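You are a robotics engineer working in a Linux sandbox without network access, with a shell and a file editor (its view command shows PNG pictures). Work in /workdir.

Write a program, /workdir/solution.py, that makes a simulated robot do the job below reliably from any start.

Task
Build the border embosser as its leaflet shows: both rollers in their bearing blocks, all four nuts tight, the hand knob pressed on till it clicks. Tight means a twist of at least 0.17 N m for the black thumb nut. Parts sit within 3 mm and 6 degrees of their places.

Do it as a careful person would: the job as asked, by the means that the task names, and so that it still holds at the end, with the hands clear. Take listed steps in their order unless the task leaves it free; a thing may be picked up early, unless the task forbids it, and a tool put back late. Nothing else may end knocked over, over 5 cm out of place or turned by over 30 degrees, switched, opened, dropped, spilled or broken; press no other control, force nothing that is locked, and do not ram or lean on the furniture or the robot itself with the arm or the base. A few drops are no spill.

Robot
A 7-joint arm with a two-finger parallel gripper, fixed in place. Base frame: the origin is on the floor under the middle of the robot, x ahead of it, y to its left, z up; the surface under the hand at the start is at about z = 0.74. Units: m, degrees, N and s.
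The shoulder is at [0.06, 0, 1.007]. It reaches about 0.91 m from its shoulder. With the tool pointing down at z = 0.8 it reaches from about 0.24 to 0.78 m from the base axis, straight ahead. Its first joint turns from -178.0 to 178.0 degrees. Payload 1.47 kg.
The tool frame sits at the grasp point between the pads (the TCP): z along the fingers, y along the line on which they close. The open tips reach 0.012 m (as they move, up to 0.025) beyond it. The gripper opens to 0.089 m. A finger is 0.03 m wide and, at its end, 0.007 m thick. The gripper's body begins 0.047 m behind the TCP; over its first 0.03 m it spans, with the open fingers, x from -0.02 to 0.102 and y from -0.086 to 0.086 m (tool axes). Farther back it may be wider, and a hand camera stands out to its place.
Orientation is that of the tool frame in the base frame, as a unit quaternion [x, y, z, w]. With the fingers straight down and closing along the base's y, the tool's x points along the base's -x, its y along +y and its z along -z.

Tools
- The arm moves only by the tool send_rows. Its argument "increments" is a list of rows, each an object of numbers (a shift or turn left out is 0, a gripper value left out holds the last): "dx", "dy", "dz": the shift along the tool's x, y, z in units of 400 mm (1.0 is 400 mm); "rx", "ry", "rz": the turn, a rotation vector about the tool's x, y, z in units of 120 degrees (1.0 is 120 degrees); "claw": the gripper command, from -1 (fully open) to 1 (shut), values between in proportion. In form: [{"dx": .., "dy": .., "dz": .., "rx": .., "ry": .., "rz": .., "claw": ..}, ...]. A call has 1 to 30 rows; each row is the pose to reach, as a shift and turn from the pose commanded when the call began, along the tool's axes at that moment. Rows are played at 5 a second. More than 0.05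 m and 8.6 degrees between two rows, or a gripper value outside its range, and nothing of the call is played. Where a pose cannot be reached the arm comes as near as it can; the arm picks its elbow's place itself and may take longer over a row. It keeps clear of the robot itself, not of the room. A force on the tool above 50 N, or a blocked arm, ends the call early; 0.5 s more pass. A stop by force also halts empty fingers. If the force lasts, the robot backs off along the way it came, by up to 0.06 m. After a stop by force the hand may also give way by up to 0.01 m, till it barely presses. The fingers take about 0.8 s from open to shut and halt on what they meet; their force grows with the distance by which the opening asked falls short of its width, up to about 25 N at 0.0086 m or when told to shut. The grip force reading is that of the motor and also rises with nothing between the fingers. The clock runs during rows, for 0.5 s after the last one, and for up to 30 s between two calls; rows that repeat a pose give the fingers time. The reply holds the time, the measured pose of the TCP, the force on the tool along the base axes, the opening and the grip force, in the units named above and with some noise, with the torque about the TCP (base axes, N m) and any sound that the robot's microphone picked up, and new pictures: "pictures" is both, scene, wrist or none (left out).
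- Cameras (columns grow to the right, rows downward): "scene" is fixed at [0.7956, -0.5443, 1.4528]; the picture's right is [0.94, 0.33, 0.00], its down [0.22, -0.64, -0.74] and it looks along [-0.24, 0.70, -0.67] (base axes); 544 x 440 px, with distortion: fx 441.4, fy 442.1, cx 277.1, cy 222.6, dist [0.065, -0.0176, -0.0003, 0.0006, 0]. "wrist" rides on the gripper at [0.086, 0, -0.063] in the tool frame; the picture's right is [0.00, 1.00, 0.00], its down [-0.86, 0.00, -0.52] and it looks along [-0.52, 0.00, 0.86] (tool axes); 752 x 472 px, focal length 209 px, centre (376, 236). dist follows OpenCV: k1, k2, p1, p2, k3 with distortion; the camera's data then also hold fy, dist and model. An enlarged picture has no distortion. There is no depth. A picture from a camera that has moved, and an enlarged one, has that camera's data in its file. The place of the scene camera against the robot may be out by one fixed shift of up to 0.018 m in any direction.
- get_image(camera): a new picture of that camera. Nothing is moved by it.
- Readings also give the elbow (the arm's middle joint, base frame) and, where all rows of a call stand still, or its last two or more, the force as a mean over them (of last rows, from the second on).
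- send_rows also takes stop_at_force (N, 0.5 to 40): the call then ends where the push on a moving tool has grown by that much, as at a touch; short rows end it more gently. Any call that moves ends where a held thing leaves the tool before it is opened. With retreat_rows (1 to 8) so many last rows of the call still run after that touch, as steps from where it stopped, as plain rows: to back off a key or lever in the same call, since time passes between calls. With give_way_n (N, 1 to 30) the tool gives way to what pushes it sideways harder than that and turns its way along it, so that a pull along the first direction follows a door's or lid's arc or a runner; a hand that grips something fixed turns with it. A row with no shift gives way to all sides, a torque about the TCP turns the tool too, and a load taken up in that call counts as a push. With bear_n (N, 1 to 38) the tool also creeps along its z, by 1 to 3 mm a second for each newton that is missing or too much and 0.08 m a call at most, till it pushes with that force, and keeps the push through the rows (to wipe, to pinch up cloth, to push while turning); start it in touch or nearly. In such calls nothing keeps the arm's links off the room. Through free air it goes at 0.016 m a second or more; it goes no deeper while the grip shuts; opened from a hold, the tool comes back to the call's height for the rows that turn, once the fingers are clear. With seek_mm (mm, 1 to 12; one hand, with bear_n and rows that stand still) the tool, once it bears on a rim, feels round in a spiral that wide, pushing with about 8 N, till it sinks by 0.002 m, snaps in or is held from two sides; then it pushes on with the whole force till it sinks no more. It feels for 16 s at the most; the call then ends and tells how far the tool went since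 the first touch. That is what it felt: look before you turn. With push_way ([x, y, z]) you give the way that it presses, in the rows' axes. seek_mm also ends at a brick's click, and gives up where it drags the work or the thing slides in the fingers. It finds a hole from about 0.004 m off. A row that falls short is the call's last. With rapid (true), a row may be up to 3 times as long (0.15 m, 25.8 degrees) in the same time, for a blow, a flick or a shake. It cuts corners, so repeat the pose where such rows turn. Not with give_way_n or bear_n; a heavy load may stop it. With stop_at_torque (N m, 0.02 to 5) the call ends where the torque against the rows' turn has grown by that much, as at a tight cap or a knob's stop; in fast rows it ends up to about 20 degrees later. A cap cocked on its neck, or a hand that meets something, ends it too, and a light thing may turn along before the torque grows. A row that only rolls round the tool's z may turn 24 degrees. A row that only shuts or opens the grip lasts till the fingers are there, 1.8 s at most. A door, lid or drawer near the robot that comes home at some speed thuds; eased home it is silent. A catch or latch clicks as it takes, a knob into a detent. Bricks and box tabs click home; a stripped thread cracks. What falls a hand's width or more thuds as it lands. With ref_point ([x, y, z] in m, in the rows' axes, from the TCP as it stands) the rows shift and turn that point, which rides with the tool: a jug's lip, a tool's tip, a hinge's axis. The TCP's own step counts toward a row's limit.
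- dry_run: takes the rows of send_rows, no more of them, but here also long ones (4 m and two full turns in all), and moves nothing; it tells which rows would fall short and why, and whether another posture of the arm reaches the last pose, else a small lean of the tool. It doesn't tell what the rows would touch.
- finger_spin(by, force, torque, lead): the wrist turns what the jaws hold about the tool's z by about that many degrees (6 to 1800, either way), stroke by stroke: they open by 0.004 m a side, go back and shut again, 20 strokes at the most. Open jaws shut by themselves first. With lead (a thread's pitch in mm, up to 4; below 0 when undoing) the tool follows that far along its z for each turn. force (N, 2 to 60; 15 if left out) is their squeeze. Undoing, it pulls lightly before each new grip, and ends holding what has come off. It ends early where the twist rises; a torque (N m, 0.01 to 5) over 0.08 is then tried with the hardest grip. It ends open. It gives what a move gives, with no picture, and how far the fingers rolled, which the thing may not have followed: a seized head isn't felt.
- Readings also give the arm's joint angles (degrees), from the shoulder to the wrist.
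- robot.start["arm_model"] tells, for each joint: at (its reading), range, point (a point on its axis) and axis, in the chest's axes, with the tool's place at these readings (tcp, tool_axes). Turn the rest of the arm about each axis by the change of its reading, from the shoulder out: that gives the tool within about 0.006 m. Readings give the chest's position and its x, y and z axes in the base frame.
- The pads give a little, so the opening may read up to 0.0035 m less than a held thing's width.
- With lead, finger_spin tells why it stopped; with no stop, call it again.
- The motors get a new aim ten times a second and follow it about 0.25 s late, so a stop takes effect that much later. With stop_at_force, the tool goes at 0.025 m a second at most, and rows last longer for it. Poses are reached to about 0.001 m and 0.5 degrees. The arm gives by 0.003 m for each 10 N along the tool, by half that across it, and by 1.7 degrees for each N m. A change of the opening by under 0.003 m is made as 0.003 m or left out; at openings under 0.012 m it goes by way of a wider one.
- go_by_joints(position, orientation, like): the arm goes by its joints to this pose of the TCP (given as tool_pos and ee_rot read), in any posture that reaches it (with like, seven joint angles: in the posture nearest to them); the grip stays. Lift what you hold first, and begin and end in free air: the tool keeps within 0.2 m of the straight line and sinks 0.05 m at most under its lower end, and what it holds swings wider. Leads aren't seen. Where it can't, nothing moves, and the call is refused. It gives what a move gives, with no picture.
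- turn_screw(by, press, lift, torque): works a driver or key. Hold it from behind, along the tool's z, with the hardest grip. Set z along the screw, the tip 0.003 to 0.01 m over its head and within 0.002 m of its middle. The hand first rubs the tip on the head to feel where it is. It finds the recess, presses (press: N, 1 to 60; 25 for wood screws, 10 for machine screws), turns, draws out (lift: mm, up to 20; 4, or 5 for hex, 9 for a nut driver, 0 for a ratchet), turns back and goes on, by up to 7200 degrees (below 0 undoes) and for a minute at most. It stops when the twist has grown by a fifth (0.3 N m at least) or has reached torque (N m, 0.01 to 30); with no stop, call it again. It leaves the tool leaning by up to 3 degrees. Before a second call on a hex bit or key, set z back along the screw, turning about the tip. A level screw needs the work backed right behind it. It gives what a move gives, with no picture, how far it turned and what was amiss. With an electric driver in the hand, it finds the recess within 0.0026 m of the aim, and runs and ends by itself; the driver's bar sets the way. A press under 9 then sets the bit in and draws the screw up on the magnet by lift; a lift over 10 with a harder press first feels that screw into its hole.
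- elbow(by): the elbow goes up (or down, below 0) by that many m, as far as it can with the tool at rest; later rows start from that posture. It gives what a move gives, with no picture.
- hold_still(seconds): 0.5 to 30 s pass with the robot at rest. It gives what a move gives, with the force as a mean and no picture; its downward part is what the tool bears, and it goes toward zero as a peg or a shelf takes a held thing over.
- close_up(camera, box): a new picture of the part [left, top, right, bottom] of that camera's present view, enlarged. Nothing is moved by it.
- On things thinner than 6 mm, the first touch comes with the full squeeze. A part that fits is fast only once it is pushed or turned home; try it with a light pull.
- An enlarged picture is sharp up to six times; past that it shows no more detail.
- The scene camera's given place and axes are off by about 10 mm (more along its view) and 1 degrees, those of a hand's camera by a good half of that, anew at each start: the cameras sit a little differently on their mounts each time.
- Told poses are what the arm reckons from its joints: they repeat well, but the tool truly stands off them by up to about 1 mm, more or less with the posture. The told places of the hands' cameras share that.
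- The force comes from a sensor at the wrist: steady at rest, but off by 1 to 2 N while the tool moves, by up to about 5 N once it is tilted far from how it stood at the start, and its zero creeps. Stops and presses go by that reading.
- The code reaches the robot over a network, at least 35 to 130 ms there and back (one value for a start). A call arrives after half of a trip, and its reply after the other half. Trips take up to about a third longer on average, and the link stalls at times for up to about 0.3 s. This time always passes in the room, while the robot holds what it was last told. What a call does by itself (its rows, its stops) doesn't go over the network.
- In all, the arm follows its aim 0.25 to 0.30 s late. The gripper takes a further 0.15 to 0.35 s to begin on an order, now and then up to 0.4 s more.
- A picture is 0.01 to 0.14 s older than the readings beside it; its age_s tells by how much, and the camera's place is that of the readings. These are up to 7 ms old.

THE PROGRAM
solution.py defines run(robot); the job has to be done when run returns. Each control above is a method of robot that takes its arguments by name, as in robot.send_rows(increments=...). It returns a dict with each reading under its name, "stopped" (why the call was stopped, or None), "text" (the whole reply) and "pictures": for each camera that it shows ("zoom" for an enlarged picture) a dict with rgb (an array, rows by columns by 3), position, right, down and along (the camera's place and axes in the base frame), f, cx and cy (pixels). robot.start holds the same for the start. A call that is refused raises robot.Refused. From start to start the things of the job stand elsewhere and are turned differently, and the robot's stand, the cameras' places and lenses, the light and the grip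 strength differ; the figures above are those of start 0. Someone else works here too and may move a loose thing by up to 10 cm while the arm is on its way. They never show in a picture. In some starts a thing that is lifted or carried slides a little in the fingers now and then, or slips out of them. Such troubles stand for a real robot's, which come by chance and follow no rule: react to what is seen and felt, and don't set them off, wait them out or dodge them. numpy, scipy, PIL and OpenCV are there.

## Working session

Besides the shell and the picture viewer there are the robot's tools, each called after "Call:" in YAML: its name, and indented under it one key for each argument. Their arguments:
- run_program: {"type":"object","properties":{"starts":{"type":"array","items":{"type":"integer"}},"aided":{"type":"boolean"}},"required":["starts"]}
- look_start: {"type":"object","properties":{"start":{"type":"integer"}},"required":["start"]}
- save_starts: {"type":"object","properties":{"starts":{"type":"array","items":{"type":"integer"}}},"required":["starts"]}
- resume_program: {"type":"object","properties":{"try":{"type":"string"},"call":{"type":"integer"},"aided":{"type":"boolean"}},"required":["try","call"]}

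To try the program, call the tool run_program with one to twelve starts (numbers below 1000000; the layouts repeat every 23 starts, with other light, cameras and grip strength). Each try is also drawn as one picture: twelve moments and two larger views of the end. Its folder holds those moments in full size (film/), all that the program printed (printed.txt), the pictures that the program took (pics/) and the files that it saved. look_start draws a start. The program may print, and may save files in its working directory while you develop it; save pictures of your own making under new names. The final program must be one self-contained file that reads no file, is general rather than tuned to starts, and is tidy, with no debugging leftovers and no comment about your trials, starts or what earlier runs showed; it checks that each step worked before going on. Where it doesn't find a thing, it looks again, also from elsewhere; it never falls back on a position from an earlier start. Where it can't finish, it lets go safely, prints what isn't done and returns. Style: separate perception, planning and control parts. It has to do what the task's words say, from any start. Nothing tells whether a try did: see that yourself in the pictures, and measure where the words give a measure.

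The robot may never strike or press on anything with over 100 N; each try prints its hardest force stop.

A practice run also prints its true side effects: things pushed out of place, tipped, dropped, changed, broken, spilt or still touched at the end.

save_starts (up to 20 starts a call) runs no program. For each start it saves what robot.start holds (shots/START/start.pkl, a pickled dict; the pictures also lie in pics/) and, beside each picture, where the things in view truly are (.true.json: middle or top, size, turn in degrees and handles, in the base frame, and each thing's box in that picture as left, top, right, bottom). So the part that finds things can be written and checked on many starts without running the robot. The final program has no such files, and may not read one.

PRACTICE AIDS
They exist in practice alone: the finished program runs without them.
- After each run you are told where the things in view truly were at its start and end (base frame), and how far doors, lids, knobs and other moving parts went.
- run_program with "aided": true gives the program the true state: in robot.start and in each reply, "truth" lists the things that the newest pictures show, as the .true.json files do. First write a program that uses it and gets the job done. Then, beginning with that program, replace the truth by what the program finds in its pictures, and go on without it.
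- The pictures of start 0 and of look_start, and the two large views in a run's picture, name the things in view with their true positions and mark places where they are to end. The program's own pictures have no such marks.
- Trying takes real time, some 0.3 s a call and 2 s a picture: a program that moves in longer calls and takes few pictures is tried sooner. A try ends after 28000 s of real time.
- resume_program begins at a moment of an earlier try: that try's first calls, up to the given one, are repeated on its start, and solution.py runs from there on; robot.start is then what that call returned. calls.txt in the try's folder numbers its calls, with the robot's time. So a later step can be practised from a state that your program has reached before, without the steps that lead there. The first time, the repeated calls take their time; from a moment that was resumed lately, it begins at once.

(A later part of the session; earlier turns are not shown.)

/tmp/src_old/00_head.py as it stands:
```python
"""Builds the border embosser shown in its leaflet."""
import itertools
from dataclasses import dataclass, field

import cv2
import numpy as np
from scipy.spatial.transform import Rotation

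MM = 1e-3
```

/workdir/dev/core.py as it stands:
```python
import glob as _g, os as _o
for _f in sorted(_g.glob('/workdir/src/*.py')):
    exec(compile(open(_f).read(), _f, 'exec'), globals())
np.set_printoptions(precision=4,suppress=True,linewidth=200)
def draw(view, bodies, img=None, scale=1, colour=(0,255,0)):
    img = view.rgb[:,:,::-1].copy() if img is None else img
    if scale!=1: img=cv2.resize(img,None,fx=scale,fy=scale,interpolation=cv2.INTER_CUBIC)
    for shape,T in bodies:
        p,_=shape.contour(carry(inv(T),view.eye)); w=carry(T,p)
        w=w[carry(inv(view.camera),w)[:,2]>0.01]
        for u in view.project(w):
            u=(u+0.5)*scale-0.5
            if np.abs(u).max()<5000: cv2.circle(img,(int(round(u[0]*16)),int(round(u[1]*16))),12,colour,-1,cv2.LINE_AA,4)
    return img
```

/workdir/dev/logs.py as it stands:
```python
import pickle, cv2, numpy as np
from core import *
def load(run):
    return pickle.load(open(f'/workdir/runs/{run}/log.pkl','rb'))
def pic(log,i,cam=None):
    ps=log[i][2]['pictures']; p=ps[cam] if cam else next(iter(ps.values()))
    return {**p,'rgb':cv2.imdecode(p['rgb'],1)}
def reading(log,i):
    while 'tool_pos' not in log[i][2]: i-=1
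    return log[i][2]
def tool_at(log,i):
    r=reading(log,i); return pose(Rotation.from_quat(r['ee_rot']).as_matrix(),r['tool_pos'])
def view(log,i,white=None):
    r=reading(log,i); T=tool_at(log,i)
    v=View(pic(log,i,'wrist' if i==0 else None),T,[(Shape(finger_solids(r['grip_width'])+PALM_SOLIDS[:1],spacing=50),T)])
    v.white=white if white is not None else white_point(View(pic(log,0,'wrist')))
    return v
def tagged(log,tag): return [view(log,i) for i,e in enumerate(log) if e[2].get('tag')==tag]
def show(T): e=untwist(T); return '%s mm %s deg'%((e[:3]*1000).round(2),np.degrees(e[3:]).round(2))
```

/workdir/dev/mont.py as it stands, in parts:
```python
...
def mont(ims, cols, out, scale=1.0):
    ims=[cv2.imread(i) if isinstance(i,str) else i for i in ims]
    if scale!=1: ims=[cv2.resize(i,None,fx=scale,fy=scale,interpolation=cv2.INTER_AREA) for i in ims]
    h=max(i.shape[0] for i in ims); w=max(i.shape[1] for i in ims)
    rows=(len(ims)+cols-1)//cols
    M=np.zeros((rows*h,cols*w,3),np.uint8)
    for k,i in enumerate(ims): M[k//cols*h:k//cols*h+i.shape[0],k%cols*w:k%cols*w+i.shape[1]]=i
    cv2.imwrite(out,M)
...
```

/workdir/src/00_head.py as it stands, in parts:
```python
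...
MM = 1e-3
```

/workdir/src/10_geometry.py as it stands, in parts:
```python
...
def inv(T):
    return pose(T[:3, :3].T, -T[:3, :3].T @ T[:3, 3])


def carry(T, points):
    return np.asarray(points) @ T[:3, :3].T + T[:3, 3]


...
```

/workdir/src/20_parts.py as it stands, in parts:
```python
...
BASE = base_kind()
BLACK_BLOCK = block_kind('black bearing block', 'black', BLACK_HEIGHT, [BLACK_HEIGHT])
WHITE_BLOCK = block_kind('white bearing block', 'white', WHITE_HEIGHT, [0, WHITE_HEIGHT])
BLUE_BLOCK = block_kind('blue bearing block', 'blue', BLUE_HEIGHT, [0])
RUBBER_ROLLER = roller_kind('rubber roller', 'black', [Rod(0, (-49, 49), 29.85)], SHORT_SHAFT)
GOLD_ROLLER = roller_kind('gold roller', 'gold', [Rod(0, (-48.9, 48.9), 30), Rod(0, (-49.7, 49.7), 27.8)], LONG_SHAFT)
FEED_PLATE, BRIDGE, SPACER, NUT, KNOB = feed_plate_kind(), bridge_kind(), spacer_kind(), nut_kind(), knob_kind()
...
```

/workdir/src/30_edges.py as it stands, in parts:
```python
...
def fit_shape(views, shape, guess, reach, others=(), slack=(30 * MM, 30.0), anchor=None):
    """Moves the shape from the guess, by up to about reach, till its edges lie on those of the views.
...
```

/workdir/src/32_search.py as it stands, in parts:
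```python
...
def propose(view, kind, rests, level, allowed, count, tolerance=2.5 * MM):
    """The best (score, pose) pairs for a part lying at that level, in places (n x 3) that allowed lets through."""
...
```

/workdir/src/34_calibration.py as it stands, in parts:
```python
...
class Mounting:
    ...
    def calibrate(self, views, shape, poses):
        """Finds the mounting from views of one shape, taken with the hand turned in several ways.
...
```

```bash
cd /workdir; cat > dev/surv.py <<'E'
from logs import *
RUNS={s:('010' if s in(0,2) else '011')+f'_start{s}' for s in range(12)}
NAMES={'black bearing block':BLACK_BLOCK,'white bearing block':WHITE_BLOCK,'blue bearing block':BLUE_BLOCK,'black rubber roller':RUBBER_ROLLER,'gold pattern roller':GOLD_ROLLER,'silver feed plate':FEED_PLATE,'cream bridge':BRIDGE,'red spacer':SPACER,'black thumb nut':NUT,'purple hand knob':KNOB}
def truth(log):
    out=[]
    for e in log:
        t=e[2].get('truth') or []
        for th in (t['things'] if isinstance(t,dict) else t):
            if not any(o['name']==th['name'] and np.linalg.norm(np.subtract(o['centre'],th['centre']))<0.005 for o in out): out.append(th)
    return out
def prepared(s):
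    import os
    log=load(RUNS[s]); v0=view(log,0); f=f'/tmp/cal{s}.pkl'
    if not os.path.exists(f):
        B=propose(v0,BASE,[0],0.746,lambda p:np.hypot(p[:,0],p[:,1])<0.9,4,4*MM)[0][1]
        cal=tagged(log,'cal')
        F=[fit_shape([v],BASE.shape,propose(v,BASE,[0],0.746,lambda p:np.linalg.norm(p-B[:3,3],axis=1)<0.05,1)[0][1],5*MM,slack=(0.015,1.5)) for v in cal]
        m=Mounting(inv(v0.tool)@v0.told); B=m.calibrate(cal,BASE.shape,[f.pose for f in F]).pose
        pickle.dump((m.told,m.error,m.offset,B),open(f,'wb'))
    a,b,c,B=pickle.load(open(f,'rb')); m=Mounting(a,b,c)
    return log,m,B
E
cat > /tmp/a.py <<'E'
import sys,time; sys.path.insert(0,'/workdir/dev')
from surv import *; from mont import mont
from collections import Counter
for s in range(12):
    log,m,B=prepared(s); th=truth(log)
    if s==0: print(Counter(t['name'] for t in th)); print([t for t in th if t['name'] not in NAMES or 'knob' in t['name']])
    P=np.array([carry(inv(B),t['centre']) for t in th if t['name'] in NAMES]); print(s,len(P),P.min(0),P.max(0),'far %.3f'%max(np.hypot(*t['centre'][:2]) for t in th if t['name'] in NAMES),[(t['name'][:9],t['tilt']) for t in th if t['name'] in NAMES and t['tilt'] not in(0,90)])
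log,m,B=prepared(3)
mont([v.rgb[:,:,::-1] for v in tagged(log,'tile')],2,'view/m.png')
E
python3 /tmp/a.py
```

```text
Counter({'red spacer': 4, 'black bearing block': 2, 'white bearing block': 2, 'blue bearing block': 2, 'black thumb nut': 2, 'black rubber roller': 1, 'gold pattern roller': 1, 'silver feed plate': 1, 'cream bridge': 1})
[]
0 16 [-0.4328 -0.2155 -0.0127] [0.3595 0.1971 0.0013] far 0.843 [('silver fe', 13)]
1 16 [-0.4291 -0.2249 -0.0144] [0.4519 0.2158 0.0003] far 0.775 [('silver fe', 7)]
2 16 [-0.4489 -0.183  -0.012 ] [ 0.3996  0.1014 -0.0006] far 0.772 [('black bea', 15), ('blue bear', 11), ('silver fe', 10), ('red space', 27)]
3 16 [-0.4486 -0.2313 -0.0097] [0.3527 0.0865 0.001 ] far 0.830 [('silver fe', 7), ('cream bri', 9)]
4 16 [-0.4433 -0.2129 -0.0158] [0.3985 0.0484 0.0001] far 0.757 [('cream bri', 11)]
5 16 [-0.4421 -0.2163 -0.0139] [0.4305 0.0468 0.0017] far 0.715 []
6 16 [-0.4123 -0.2295 -0.0133] [0.4274 0.0464 0.0009] far 0.757 [('black bea', 6), ('black bea', 14), ('silver fe', 7), ('cream bri', 12)]
7 16 [-0.4185 -0.2206 -0.0145] [0.4268 0.0702 0.0011] far 0.813 [('black bea', 5), ('silver fe', 7), ('cream bri', 11)]
8 16 [-0.4522 -0.2086 -0.0139] [ 0.4208  0.0466 -0.0001] far 0.840 [('black bea', 4), ('cream bri', 11)]
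9 16 [-0.4231 -0.2204 -0.0134] [0.4349 0.0848 0.0009] far 0.826 [('black bea', 5), ('silver fe', 16)]
10 16 [-0.4113 -0.1777 -0.0126] [0.3545 0.1078 0.001 ] far 0.689 [('black bea', 6), ('silver fe', 6)]
11 16 [-0.4125 -0.2186 -0.0166] [ 0.4345  0.0671 -0.0007] far 0.778 [('black bea', 6), ('black bea', 8), ('silver fe', 11), ('black thu', 45)]
```

View /workdir/view/m.png

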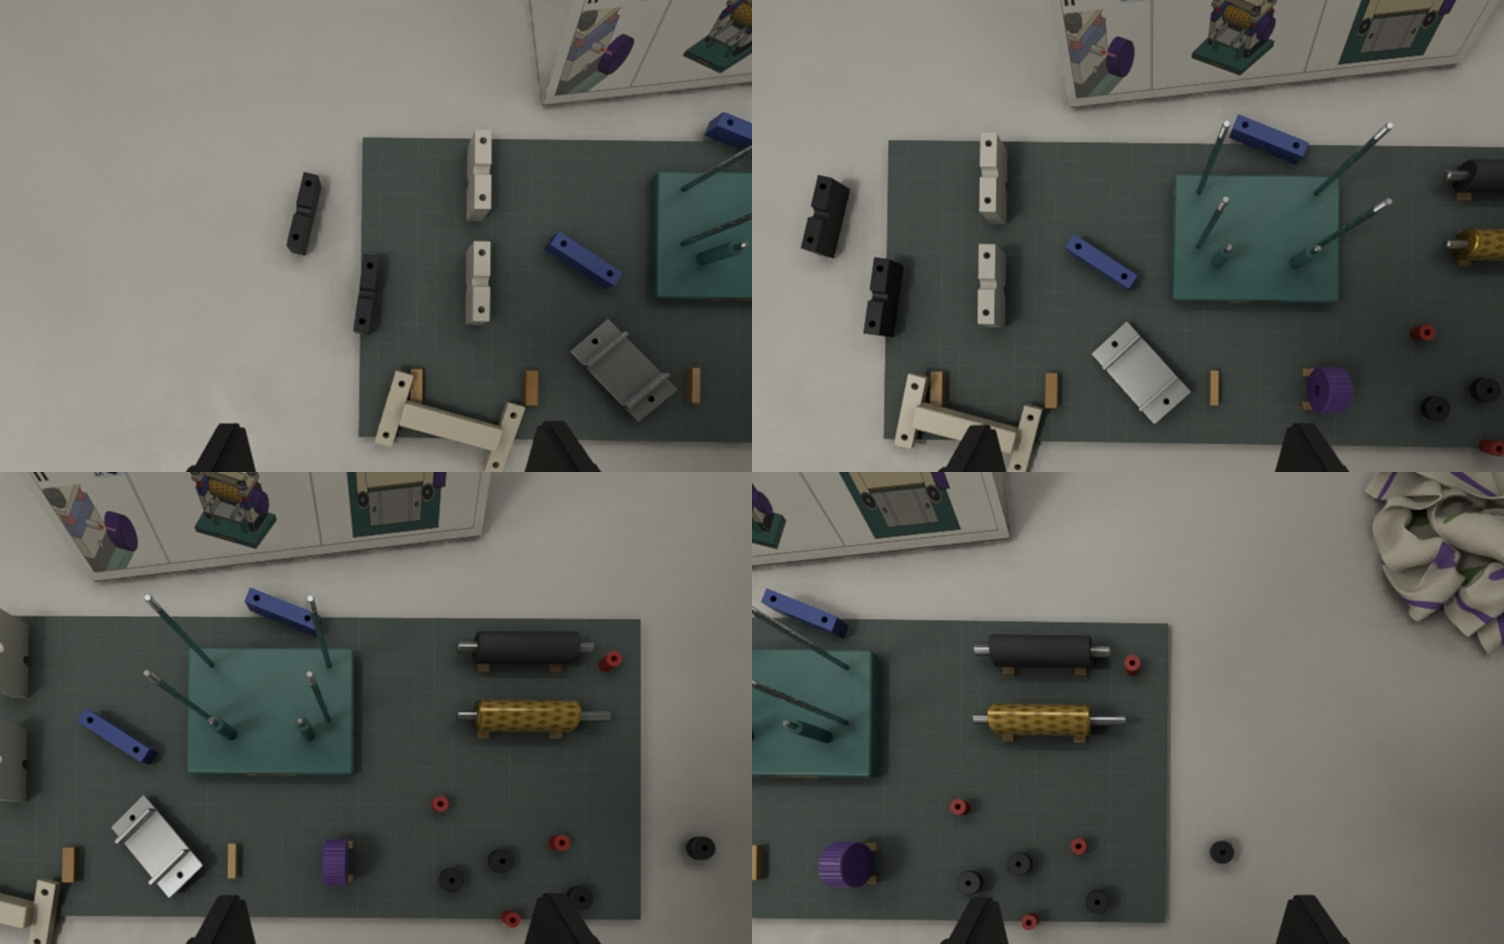

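```bash
cd /workdir; ls -la . src dev; wc -l src/*.py
```

```text
.:
total 92
drwxr-xr-x  9 agent agent  4096 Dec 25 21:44 .
drwxr-xr-x 22 root  root   4096 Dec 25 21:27 ..
drwxr-xr-x  2 agent agent  4096 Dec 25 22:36 dev
drwxr-xr-x  2 agent agent  4096 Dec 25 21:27 pics
drwxr-xr-x 22 agent agent  4096 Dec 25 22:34 runs
drwxr-xr-x 14 agent agent  4096 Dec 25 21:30 shots
-rw-r--r--  1 agent agent 53988 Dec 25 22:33 solution.py
drwxr-xr-x  2 agent agent  4096 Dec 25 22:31 src
drwxr-xr-x  3 agent agent  4096 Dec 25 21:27 start0
drwxr-xr-x  2 agent agent  4096 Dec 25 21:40 view

dev:
total 96
drwxr-xr-x 2 agent agent 4096 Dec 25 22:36 .
drwxr-xr-x 9 agent agent 4096 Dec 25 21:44 ..
-rw-r--r-- 1 agent agent 1663 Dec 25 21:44 ba0.py
-rw-r--r-- 1 agent agent  214 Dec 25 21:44 ba_sift.py
-rw-r--r-- 1 agent agent 2624 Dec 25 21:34 basic.py
-rw-r--r-- 1 agent agent  420 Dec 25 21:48 build.py
-rw-r--r-- 1 agent agent 1215 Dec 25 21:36 chk1.py
-rw-r--r-- 1 agent agent  749 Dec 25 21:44 core.py
-rw-r--r-- 1 agent agent 2540 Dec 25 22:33 g1.py
-rw-r--r-- 1 agent agent  318 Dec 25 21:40 load.py
-rw-r--r-- 1 agent agent  955 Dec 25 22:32 logs.py
-rw-r--r-- 1 agent agent 3883 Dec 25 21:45 meas5.pkl
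-rw-r--r-- 1 agent agent 5797 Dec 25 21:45 measure.py
-rw-r--r-- 1 agent agent 1822 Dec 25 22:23 measure2.py
-rw-r--r-- 1 agent agent  601 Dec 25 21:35 mont.py
-rw-r--r-- 1 agent agent  730 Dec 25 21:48 rec.py
-rw-r--r-- 1 agent agent 1312 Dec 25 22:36 surv.py
-rw-r--r-- 1 agent agent  692 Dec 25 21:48 x1.py
-rw-r--r-- 1 agent agent 1910 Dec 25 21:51 x2.py
-rw-r--r-- 1 agent agent 1098 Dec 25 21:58 x3.py
-rw-r--r-- 1 agent agent 1755 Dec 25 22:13 x4.py
-rw-r--r-- 1 agent agent 4271 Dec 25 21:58 x_common.py

src:
total 80
drwxr-xr-x 2 agent agent  4096 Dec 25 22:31 .
drwxr-xr-x 9 agent agent  4096 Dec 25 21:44 ..
-rw-r--r-- 1 agent agent   217 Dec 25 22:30 00_head.py
-rw-r--r-- 1 agent agent 10180 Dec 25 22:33 10_geometry.py
-rw-r--r-- 1 agent agent  9656 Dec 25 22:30 20_parts.py
-rw-r--r-- 1 agent agent  7614 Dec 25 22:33 30_edges.py
-rw-r--r-- 1 agent agent  6741 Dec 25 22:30 32_search.py
-rw-r--r-- 1 agent agent  4614 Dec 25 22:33 34_calibration.py
-rw-r--r-- 1 agent agent  4747 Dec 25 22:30 50_kinematics.py
-rw-r--r-- 1 agent agent  2584 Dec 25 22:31 55_planning.py
-rw-r--r-- 1 agent agent  4345 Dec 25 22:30 70_arm.py
   10 src/00_head.py
  243 src/10_geometry.py
  196 src/20_parts.py
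  146 src/30_edges.py
  110 src/32_search.py
   76 src/34_calibration.py
   97 src/50_kinematics.py
   49 src/55_planning.py
   89 src/70_arm.py
 1016 total
```

```bash
cd /workdir; cat src/00_head.py src/10_geometry.py
```

```text
"""Builds the border embosser shown in its leaflet."""
import functools
import itertools
from dataclasses import dataclass, field

import cv2
import numpy as np
from scipy.spatial.transform import Rotation

MM = 1e-3
# ======================================================================================
# Geometry: poses are 4 x 4 matrices, lengths are metres, angles are degrees
# ======================================================================================
X, Y, Z = np.eye(3)


def unit(v):
    return v / (np.linalg.norm(v, axis=-1, keepdims=True) + 1e-12)


def pose(rotation=np.eye(3), position=(0, 0, 0)):
    T = np.eye(4)
    T[:3, :3], T[:3, 3] = rotation, position
    return T


def shift(*vector):
    return pose(position=np.ravel(vector))


def shift_mm(x, y, z):
    return shift(x * MM, y * MM, z * MM)


def turn(axis, degrees, about=None):
    T = pose(Rotation.from_rotvec(unit(np.asarray(axis, float)) * degrees, degrees=True).as_matrix())
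    return T if about is None else shift(about) @ T @ shift(-about)


def twist(step):
    """The pose for a small step: a shift, then a rotation vector in radians."""
    return pose(Rotation.from_rotvec(step[3:]).as_matrix(), step[:3])


def untwist(T):
    return np.r_[T[:3, 3], Rotation.from_matrix(T[:3, :3]).as_rotvec()]


def inv(T):
    return pose(T[:3, :3].T, -T[:3, :3].T @ T[:3, 3])


def carry(T, points):
    return np.asarray(points) @ T[:3, :3].T + T[:3, 3]


def angle_between(a, b):
    return np.degrees(np.arccos(np.clip(unit(a) @ unit(b), -1, 1)))


def heading(v):
    return np.degrees(np.arctan2(v[1], v[0]))


def wrap(degrees):
    return (degrees + 180) % 360 - 180


def swing(a, b, about=None):
    """The smallest rotation that brings direction a onto direction b."""
    axis = np.cross(a, b)
    if np.linalg.norm(axis) < 1e-9:
        axis = np.cross(a, X if abs(unit(a)[0]) < 0.9 else Y)
    return turn(axis, angle_between(a, b), about)


def gap(A, B):
    """Distance and angle between two poses."""
    step = untwist(inv(A) @ B)
    return np.linalg.norm(step[:3]), np.degrees(np.linalg.norm(step[3:]))


def mean_rotation(poses):
    return Rotation.from_matrix([T[:3, :3] for T in poses]).mean().as_matrix()


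def line_samples(a, b, spacing):
    count = max(2, int(np.linalg.norm(b - a) / spacing + 0.37))
    points = a + np.outer((np.arange(count) + 0.5) / count, b - a)
    return points, np.tile(unit(b - a), (count, 1))


def lattice(low, high, spacing):
    """Evenly spread points that fill the range from low to high, its ends included."""
    axes = [np.linspace(a, b, int(np.ceil((b - a) / spacing)) + 1) for a, b in zip(low, high)]
    return np.stack(np.meshgrid(*axes, indexing='ij'), -1).reshape(-1, len(axes))


class Box:
    """A box along the axes of its part, given by its extents in millimetres."""

    def __init__(self, x, y, z, painted=True):
        self.low, self.high = np.sort(np.array([x, y, z], float) * MM, axis=1).T
        self.painted = painted

    def distance(self, points):
        out = np.maximum(self.low - points, points - self.high)
        return np.linalg.norm(np.maximum(out, 0), axis=-1) + np.minimum(out.max(-1), 0)

    def span(self, origin, rays, grow=0.0):
        """Where the rays from origin enter and leave the solid; they miss it where enter > leave."""
        rays = np.where(np.abs(rays) < 1e-12, 1e-12, rays)
        a, b = (self.low - grow - origin) / rays, (self.high + grow - origin) / rays
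        return np.minimum(a, b).max(-1), np.maximum(a, b).min(-1)

    def corners(self):
        return np.array(list(itertools.product(*zip(self.low, self.high))))

    def skin(self, spacing):
        points = lattice(self.low, self.high, spacing)
        return points[self.distance(points) > -1e-6]

    def edges(self, spacing):
        c = self.corners()
        return [line_samples(c[i], c[i + bit], spacing) for bit in (1, 2, 4) for i in range(8) if not i & bit]

    def outline(self, eye, spacing):
        return []


class Rod:
    """A cylinder along one axis of its part (0, 1 or 2), given in millimetres."""

    def __init__(self, axis, ends, diameter, at=(0, 0), painted=True):
        self.axis, self.across = axis, [k for k in range(3) if k != axis]
        self.ends, self.radius, self.at = np.sort(ends) * MM, diameter * MM / 2, np.array(at) * MM
        self.painted = painted
        self.low, self.high = self.point(self.ends[0], -self.radius), self.point(self.ends[1], self.radius)

    def point(self, along, offset):
        offset = self.at + offset
        points = np.empty(offset.shape[:-1] + (3,))
        points[..., self.axis], points[..., self.across] = along, offset
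        return points

    def distance(self, points):
        along = points[..., self.axis]
        a = np.maximum(self.ends[0] - along, along - self.ends[1])
        r = np.linalg.norm(points[..., self.across] - self.at, axis=-1) - self.radius
        return np.hypot(np.maximum(a, 0), np.maximum(r, 0)) + np.minimum(np.maximum(a, r), 0)

    def span(self, origin, rays, grow=0.0):
        o, d = origin[self.across] - self.at, rays[..., self.across]
        dd, od = (d * d).sum(-1) + 1e-18, d @ o
        disc = od ** 2 - dd * (o @ o - (self.radius + grow) ** 2)
        root = np.sqrt(np.maximum(disc, 0))
        along = np.where(np.abs(rays[..., self.axis]) < 1e-12, 1e-12, rays[..., self.axis])
        a, b = (self.ends[0] - grow - origin[self.axis]) / along, (self.ends[1] + grow - origin[self.axis]) / along
        enter = np.maximum((-od - root) / dd, np.minimum(a, b))
        leave = np.minimum((-od + root) / dd, np.maximum(a, b))
        return enter, np.where(disc > 0, leave, -np.inf)

    def corners(self):
        return np.vstack([self.rim(end, self.radius / 4)[0] for end in self.ends])

    def skin(self, spacing):
        ring = self.rim(0, spacing)[0][:, self.across] - self.at
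        side = [self.point(along, ring) for along in lattice(self.ends[:1], self.ends[1:], spacing)[:, 0]]
        return np.vstack(side + [self.point(end, ring[::2] * 0.55) for end in self.ends])

    def rim(self, along, spacing):
        count = max(20, int(2 * np.pi * self.radius / spacing + 0.37))
        a = (np.arange(count) + 0.5) * 2 * np.pi / count
        tangents = np.zeros((count, 3))
        tangents[:, self.across] = np.c_[-np.sin(a), np.cos(a)]
        return self.point(along, self.radius * np.c_[np.cos(a), np.sin(a)]), tangents

    def edges(self, spacing):
        return [self.rim(end, spacing) for end in self.ends]

    def side_line(self, offset, spacing):
        return line_samples(self.point(self.ends[0], offset), self.point(self.ends[1], offset), spacing)

    def outline(self, eye, spacing):
        """The two lines along which the round side turns away from the eye."""
        to_eye = eye[self.across] - self.at
        cos = self.radius / np.linalg.norm(to_eye)
        if cos >= 1:
            return []
        u = unit(to_eye)
        sideways = np.sqrt(1 - cos ** 2) * np.array([-u[1], u[0]])
        return [self.side_line(self.radius * (cos * u + s * sideways), spacing) for s in (-1, 1)]


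class Shape:
    """A union of solids less its bores, with the edges that a camera can find on it (to within rough mm)."""

    def __init__(self, solids, bores=(), extra_edges=(), spacing=2.0, rough=0.12):
        self.solids, self.bores, self.spacing, self.rough = list(solids), list(bores), spacing * MM, rough * MM
        self.corners = np.vstack([s.corners() for s in self.solids])
        self.low, self.high = self.corners.min(0), self.corners.max(0)
        self.centre, self.radius = (self.low + self.high) / 2, np.linalg.norm(self.high - self.low) / 2
        curves = [c for s in self.solids for c in s.edges(self.spacing)]
        curves += [c for b in self.bores for c in b.edges(self.spacing / 2)] + list(extra_edges)
        points, tangents = (np.vstack(c) for c in zip(*curves))
        keep = self.is_crease(points, tangents)
        self.edge_points, self.edge_tangents = points[keep], tangents[keep]

    def skin(self):
        """Points all over the surface, close enough that no finger fits between them."""
        points = np.vstack([s.skin(5 * MM) for s in self.solids])
        return points[self.distance(points) > -0.3 * MM]

    def distance(self, points):
        """Signed distance to the solids, with the bores counted as filled."""
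        return np.min([s.distance(points) for s in self.solids], axis=0)

    def contains(self, points):
        inside = self.distance(points) < 0
        for bore in self.bores:
            inside &= bore.distance(points) > 0
        return inside

    def is_crease(self, points, tangents):
        """Which points lie on a ridge, or in a corner that is more than the step standing for a chamfer."""
        u = unit(np.cross(tangents, [0.31, 0.53, 0.79]))
        v = np.cross(tangents, u)
        ring = np.array([np.cos(a) * u + np.sin(a) * v for a in np.arange(16) * np.pi / 8])
        near, far = (self.contains(points + radius * MM * ring).sum(0) for radius in (0.2, 2.2))
        return (near > 1) & (near < 7) | (near > 9) & (near < 15) & (far > 8)

    def first_hit(self, eye, rays, grow=0.0):
        """How far along each ray the shape is met (inf: never), and whether it is painted there."""
        holes = [b.span(eye, rays, 0.05 * MM - grow) for b in self.bores]
        hits = []
        for solid in self.solids:
            enter, leave = solid.span(eye, rays, grow)
            for hole_enter, hole_leave in holes:
                enter = np.where((hole_enter <= enter) & (enter < hole_leave), hole_leave, enter)
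            hits.append(np.where((enter < leave) & (leave > 0), enter, np.inf))
        return np.min(hits, axis=0), np.array([s.painted for s in self.solids])[np.argmin(hits, axis=0)]

    def hides(self, eye, points, grow):
        return self.first_hit(eye, points - eye, grow)[0] < 1

    def contour(self, eye):
        """Points and directions of all edges that show from the eye (in the shape's frame)."""
        lines = [c for s in self.solids for c in s.outline(eye, self.spacing)]
        points = np.vstack([self.edge_points] + [p for p, _ in lines])
        tangents = np.vstack([self.edge_tangents] + [t for _, t in lines])
        shows = ~self.hides(eye, points, -0.12 * MM)
        return points[shows], tangents[shows]
```

```bash
cd /workdir; cat src/20_parts.py
```

```text
# ======================================================================================
# The kit, in millimetres. The base's frame has its origin on the plate, amid the four
# posts, with x along the rollers towards the knob, y towards the back and z up.
# ======================================================================================
SIDES = (-1, 1)
POST_X, POST_Y, POST_TOP = 60.0, 28.0, 104.0
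PIN_X, PIN_Y, PILLAR_TOP, PIN_TOP = 40.0, -43.0, 35.0, 44.8
POSTS = [(-POST_X, -POST_Y), (POST_X, POST_Y), (-POST_X, POST_Y), (POST_X, -POST_Y)]
PLATE_THICKNESS, MAT_THICKNESS, REST_HEIGHT = 14.0, 6.0, 8.0
BLACK_HEIGHT, WHITE_HEIGHT, BLUE_HEIGHT, SPACER_HEIGHT = 24.0, 31.0, 16.0, 14.0
BRIDGE_FOOT, BRIDGE_HEIGHT, NUT_HEIGHT = 7.0, 16.0, 15.0
WHITE_LEVEL, BLUE_LEVEL, SPACER_LEVEL, BRIDGE_LEVEL, NUT_LEVEL = np.cumsum(
    [BLACK_HEIGHT, WHITE_HEIGHT, BLUE_HEIGHT, SPACER_HEIGHT, BRIDGE_FOOT])
AXLE_PLAY, SHORT_SHAFT, LONG_SHAFT, KNOB_BORE, KNOB_LENGTH = 0.5, 68.8, 85.8, 16.0, 21.0
THREAD_PITCH = 1.0


@dataclass(frozen=True, eq=False)
class Hold:
    """Where the pads can pinch a part: across which axis, how wide it is there, and around which point."""
    across: np.ndarray
    width: float
    point: np.ndarray
    cost: float = 0.0


def holds(across, width, points, cost=0.0):
    """Holds at the points, of which the first is the best balanced."""
    points = np.array(points, float)
    return [Hold(across, width * MM, p * MM, cost + 0.4 * np.linalg.norm(p - points[0])) for p in points]


@dataclass(eq=False)
class Kind:
    """A kind of part. rests are the directions in its frame that can point up, the usual one first."""
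    name: str
    paint: str
    shape: Shape
    holds: list
    rests: list
    half_turns: list = field(default_factory=list)  # axes of the half turns that leave it looking the same
    axis: np.ndarray = None                         # it is round about this axis

    def flips(self):
        return [np.eye(4)] + [turn(axis, 180, self.shape.centre) for axis in self.half_turns]

    def equivalents(self, step):
        """All turns that leave the part looking the same; those about a round part's axis step degrees apart."""
        spins = [np.eye(4)] if self.axis is None else [turn(self.axis, a) for a in np.arange(0, 360, step)]
        return [flip @ spin for flip in self.flips() for spin in spins]

    def nearest(self, T, like):
        """The pose that puts the part where T does and is turned most nearly as like is."""
        options = [T @ flip for flip in self.flips()]
        if self.axis is not None:
            options = [pose((swing(like[:3, :3] @ self.axis, P[:3, :3] @ self.axis) @ like)[:3, :3], P[:3, 3])
                       for P in options]
        return min(options, key=lambda P: gap(P, like)[1])

    def apart(self, A, B):
        """By how much (distance of the middles, angle) two poses of the part differ."""
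        A = self.nearest(A, B)
        return np.linalg.norm(self.middle(A) - self.middle(B)), gap(A, B)[1]

    def middle(self, T):
        return carry(T, self.shape.centre)

    def bottom(self, T):
        return carry(T, self.shape.corners)[:, 2].min()

    def resting(self, up, yaw, place):
        """The pose with that direction up, the middle over the place and the underside at its height."""
        T = turn(Z, yaw) @ swing(up, Z) @ shift(-self.shape.centre)
        return shift(place[0], place[1], place[2] - self.bottom(T)) @ T


def base_kind():
    solids = [Box((-83.9, 83.9), (-82, 45), (-PLATE_THICKNESS - 0.3, 0))]
    for at in POSTS:
        solids += [Rod(2, (0, POST_TOP - 1.2), 5.85, at, False), Rod(2, (POST_TOP - 3, POST_TOP + 0.1), 3.95, at, False)]
    for at in [(s * PIN_X, PIN_Y) for s in SIDES]:
        solids += [Rod(2, (0, PILLAR_TOP - 0.3), 13.7, at), Rod(2, (0, PIN_TOP - 1.3), 5.7, at, False),
                   Rod(2, (0, PIN_TOP), 3.95, at, False)]
    return Kind('base', 'teal', Shape(solids, spacing=3), [], [Z])


def block_kind(name, paint, height, notch_heights):
    ends = (0.2, height - 0.2)
    notches = [Rod(0, (-7.87, 7.87), 10.7, (0, np.clip(z, *ends))) for z in notch_heights]
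    lips = [n.side_line(np.array([s * n.radius, 0]), 2 * MM) for n in notches for s in SIDES]
    holes = [Rod(2, ends, 7.25, (0, s * POST_Y)) for s in SIDES]
    shape = Shape([Box((-7.87, 7.87), (-38.85, 38.85), ends)], holes + notches, lips)
    pinches = holds(X, 16, [(0, y, height - 4) for y in (0, -14, 14, -28, 28)])
    pinches += holds(Y, 78, [(0, 0, height / 2), (0, 0, height - 6), (0, 0, 6)], cost=30)
    if len(notch_heights) == 2:
        return Kind(name, paint, shape, pinches, [Z, X], [Z, X, Y])
    return Kind(name, paint, shape, pinches, [Z, X, -Z], [Z])


def roller_kind(name, paint, body, far_end):
    shaft = [Rod(0, (1.1 - SHORT_SHAFT, far_end - 1.1), 9.87, painted=False),
             Rod(0, (-SHORT_SHAFT, far_end), 7.1, painted=False)]
    pinches = holds(Y, 30, [(x, 0, 0) for x in (0, -14, 14)])
    return Kind(name, paint, Shape(body + shaft), pinches, [Z], [Z] if far_end == SHORT_SHAFT else [], X)


def feed_plate_kind():
    ribs = [Box((s * 26.2, s * 29.7), (-24.65, 24.65), (1, 13.6)) for s in SIDES]
    shape = Shape([Box((-48.85, 48.85), (-24.65, 24.65), (0.2, 3.8))] + ribs,
                  [Rod(2, (0.2, 3.8), 7.4, (s * PIN_X, 0)) for s in SIDES])
    pinches = holds(X, 60, [(0, y, 11) for y in (0, -20.5, 20.5)])
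    return Kind('feed plate', 'silver', shape, pinches, [Z, -Z], [Z])


def bridge_kind():
    feet = [Box((s * 51, s * 68.85), (-38.85, 38.85), (0.3, BRIDGE_FOOT - 0.1)) for s in SIDES]
    shape = Shape([Box((-51.5, 51.5), (-12, 12), (1.5, BRIDGE_HEIGHT - 1.3))] + feet,
                  [Rod(2, (0.3, BRIDGE_FOOT - 0.1), 7.45, at) for at in POSTS])
    return Kind('bridge', 'white', shape, holds(Y, 24, [(x, 0, 11.5) for x in (0, -12, 12, -24, 24)]), [Z, -Z], [Z])


def spacer_kind():
    ends = (0.1, SPACER_HEIGHT - 0.05)
    shape = Shape([Rod(2, ends, 15.6)], [Rod(2, ends, 6.95)], spacing=1)
    return Kind('spacer', 'red', shape, holds(Y, 16, [(0, 0, 11), (0, 0, 7)]), [Z, X], [X], Z)


def nut_kind():
    shape = Shape([Rod(2, (6.05, NUT_HEIGHT - 1.2), 24.6), Rod(2, (7, NUT_HEIGHT), 22.65), Rod(2, (0, 7), 14)],
                  [Rod(2, (0, NUT_HEIGHT), 6.5)], spacing=1, rough=0.25)
    on_rim_and_collar = unit(np.array([-6.05, 0, 5.3]))
    return Kind('thumb nut', 'black', shape, holds(Y, 25, [(0, 0, 11.5)]), [Z, on_rim_and_collar, X, -Z], axis=Z)


def knob_kind():
    shape = Shape([Rod(0, (0.7, KNOB_LENGTH - 0.7), 45.6), Rod(0, (0, KNOB_LENGTH), 43.7)],
                  [Rod(0, (0, KNOB_BORE), 10.6)], spacing=1.5, rough=0.35)
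    return Kind('hand knob', 'purple', shape, holds(Y, 46, [(KNOB_LENGTH / 2, 0, 0)]), [Z, X, -X], axis=X)


BASE = base_kind()
BLACK_BLOCK = block_kind('black bearing block', 'black', BLACK_HEIGHT, [BLACK_HEIGHT])
WHITE_BLOCK = block_kind('white bearing block', 'white', WHITE_HEIGHT, [0, WHITE_HEIGHT])
BLUE_BLOCK = block_kind('blue bearing block', 'blue', BLUE_HEIGHT, [0])
RUBBER_ROLLER = roller_kind('rubber roller', 'black', [Rod(0, (-49, 49), 29.85)], SHORT_SHAFT)
GOLD_ROLLER = roller_kind('gold roller', 'gold', [Rod(0, (-48.9, 48.9), 30), Rod(0, (-49.7, 49.7), 27.8)], LONG_SHAFT)
FEED_PLATE, BRIDGE, SPACER, NUT, KNOB = feed_plate_kind(), bridge_kind(), spacer_kind(), nut_kind(), knob_kind()


@dataclass(frozen=True, eq=False)
class Step:
    """A part of the leaflet's list, with its seat in the base's frame and the way it moves to get there."""
    kind: Kind
    seat: np.ndarray
    entry: float            # how far before the seat it meets what guides it
    fall: float = 0.0       # how far it may slide home by itself, where the hand has no room to follow
    way: np.ndarray = field(default_factory=lambda: -Z)


def leaflet_steps():
    def onto_posts(kind, places, level, fall):
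        return [Step(kind, shift_mm(x, y, level), (POST_TOP - level) * MM, fall * MM) for x, y in places]

    def into_notches(kind, level):
        return [Step(kind, shift_mm(0, 0, level - AXLE_PLAY), 12 * MM)]

    ends = [(s * POST_X, 0) for s in SIDES]
    return (onto_posts(BLACK_BLOCK, ends, 0, 30) + into_notches(RUBBER_ROLLER, WHITE_LEVEL)
            + [Step(FEED_PLATE, shift_mm(0, PIN_Y, PILLAR_TOP), (PIN_TOP - PILLAR_TOP) * MM)]
            + onto_posts(WHITE_BLOCK, ends, WHITE_LEVEL, 20) + into_notches(GOLD_ROLLER, BLUE_LEVEL)
            + onto_posts(BLUE_BLOCK, ends, BLUE_LEVEL, 20) + onto_posts(SPACER, POSTS, SPACER_LEVEL, 15)
            + onto_posts(BRIDGE, [(0, 0)], BRIDGE_LEVEL, 5) + onto_posts(NUT, POSTS, NUT_LEVEL, 6)
            + [Step(KNOB, shift_mm(LONG_SHAFT - KNOB_BORE, 0, BLUE_LEVEL - AXLE_PLAY), KNOB_BORE * MM, way=-X)])


STEPS = leaflet_steps()
FULL_OPENING = 0.0889


def fingertip_reach(opening):
    """How far the fingertips stand beyond the TCP; they swing on 55 mm links."""
    return np.sqrt((55 * MM) ** 2 - (opening / 2 - 9 * MM) ** 2) - 30 * MM


def finger_solids(opening):
    """The fingers and their links, in the tool frame."""
    half, tip = opening / 2 / MM, fingertip_reach(opening) / MM
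    return [solid for s in SIDES for solid in (
        Box((-15, 15), (s * half, s * (half + 7.5)), (tip - 40, tip)),
        Box((-9, 9), (s * (half + 4), s * (half + 13)), (tip - 40, tip - 8)),
        Box((-15, 15), (s * (half + 3), s * (half + 19)), (tip - 54, tip - 36)),
        Box((-9, 9), (s * 12, s * (half + 36)), (-95, tip - 50)))]


PALM_SOLIDS = [Box((-20, 20), (-40, 40), (-77, -47)), Box((-40, 40), (-54, 54), (-260, -77))]
CAMERA_SOLIDS = [Box((20, 104), (-17, 17), (-110, -47)), Box((20, 70), (-17, 17), (-170, -110))]
```

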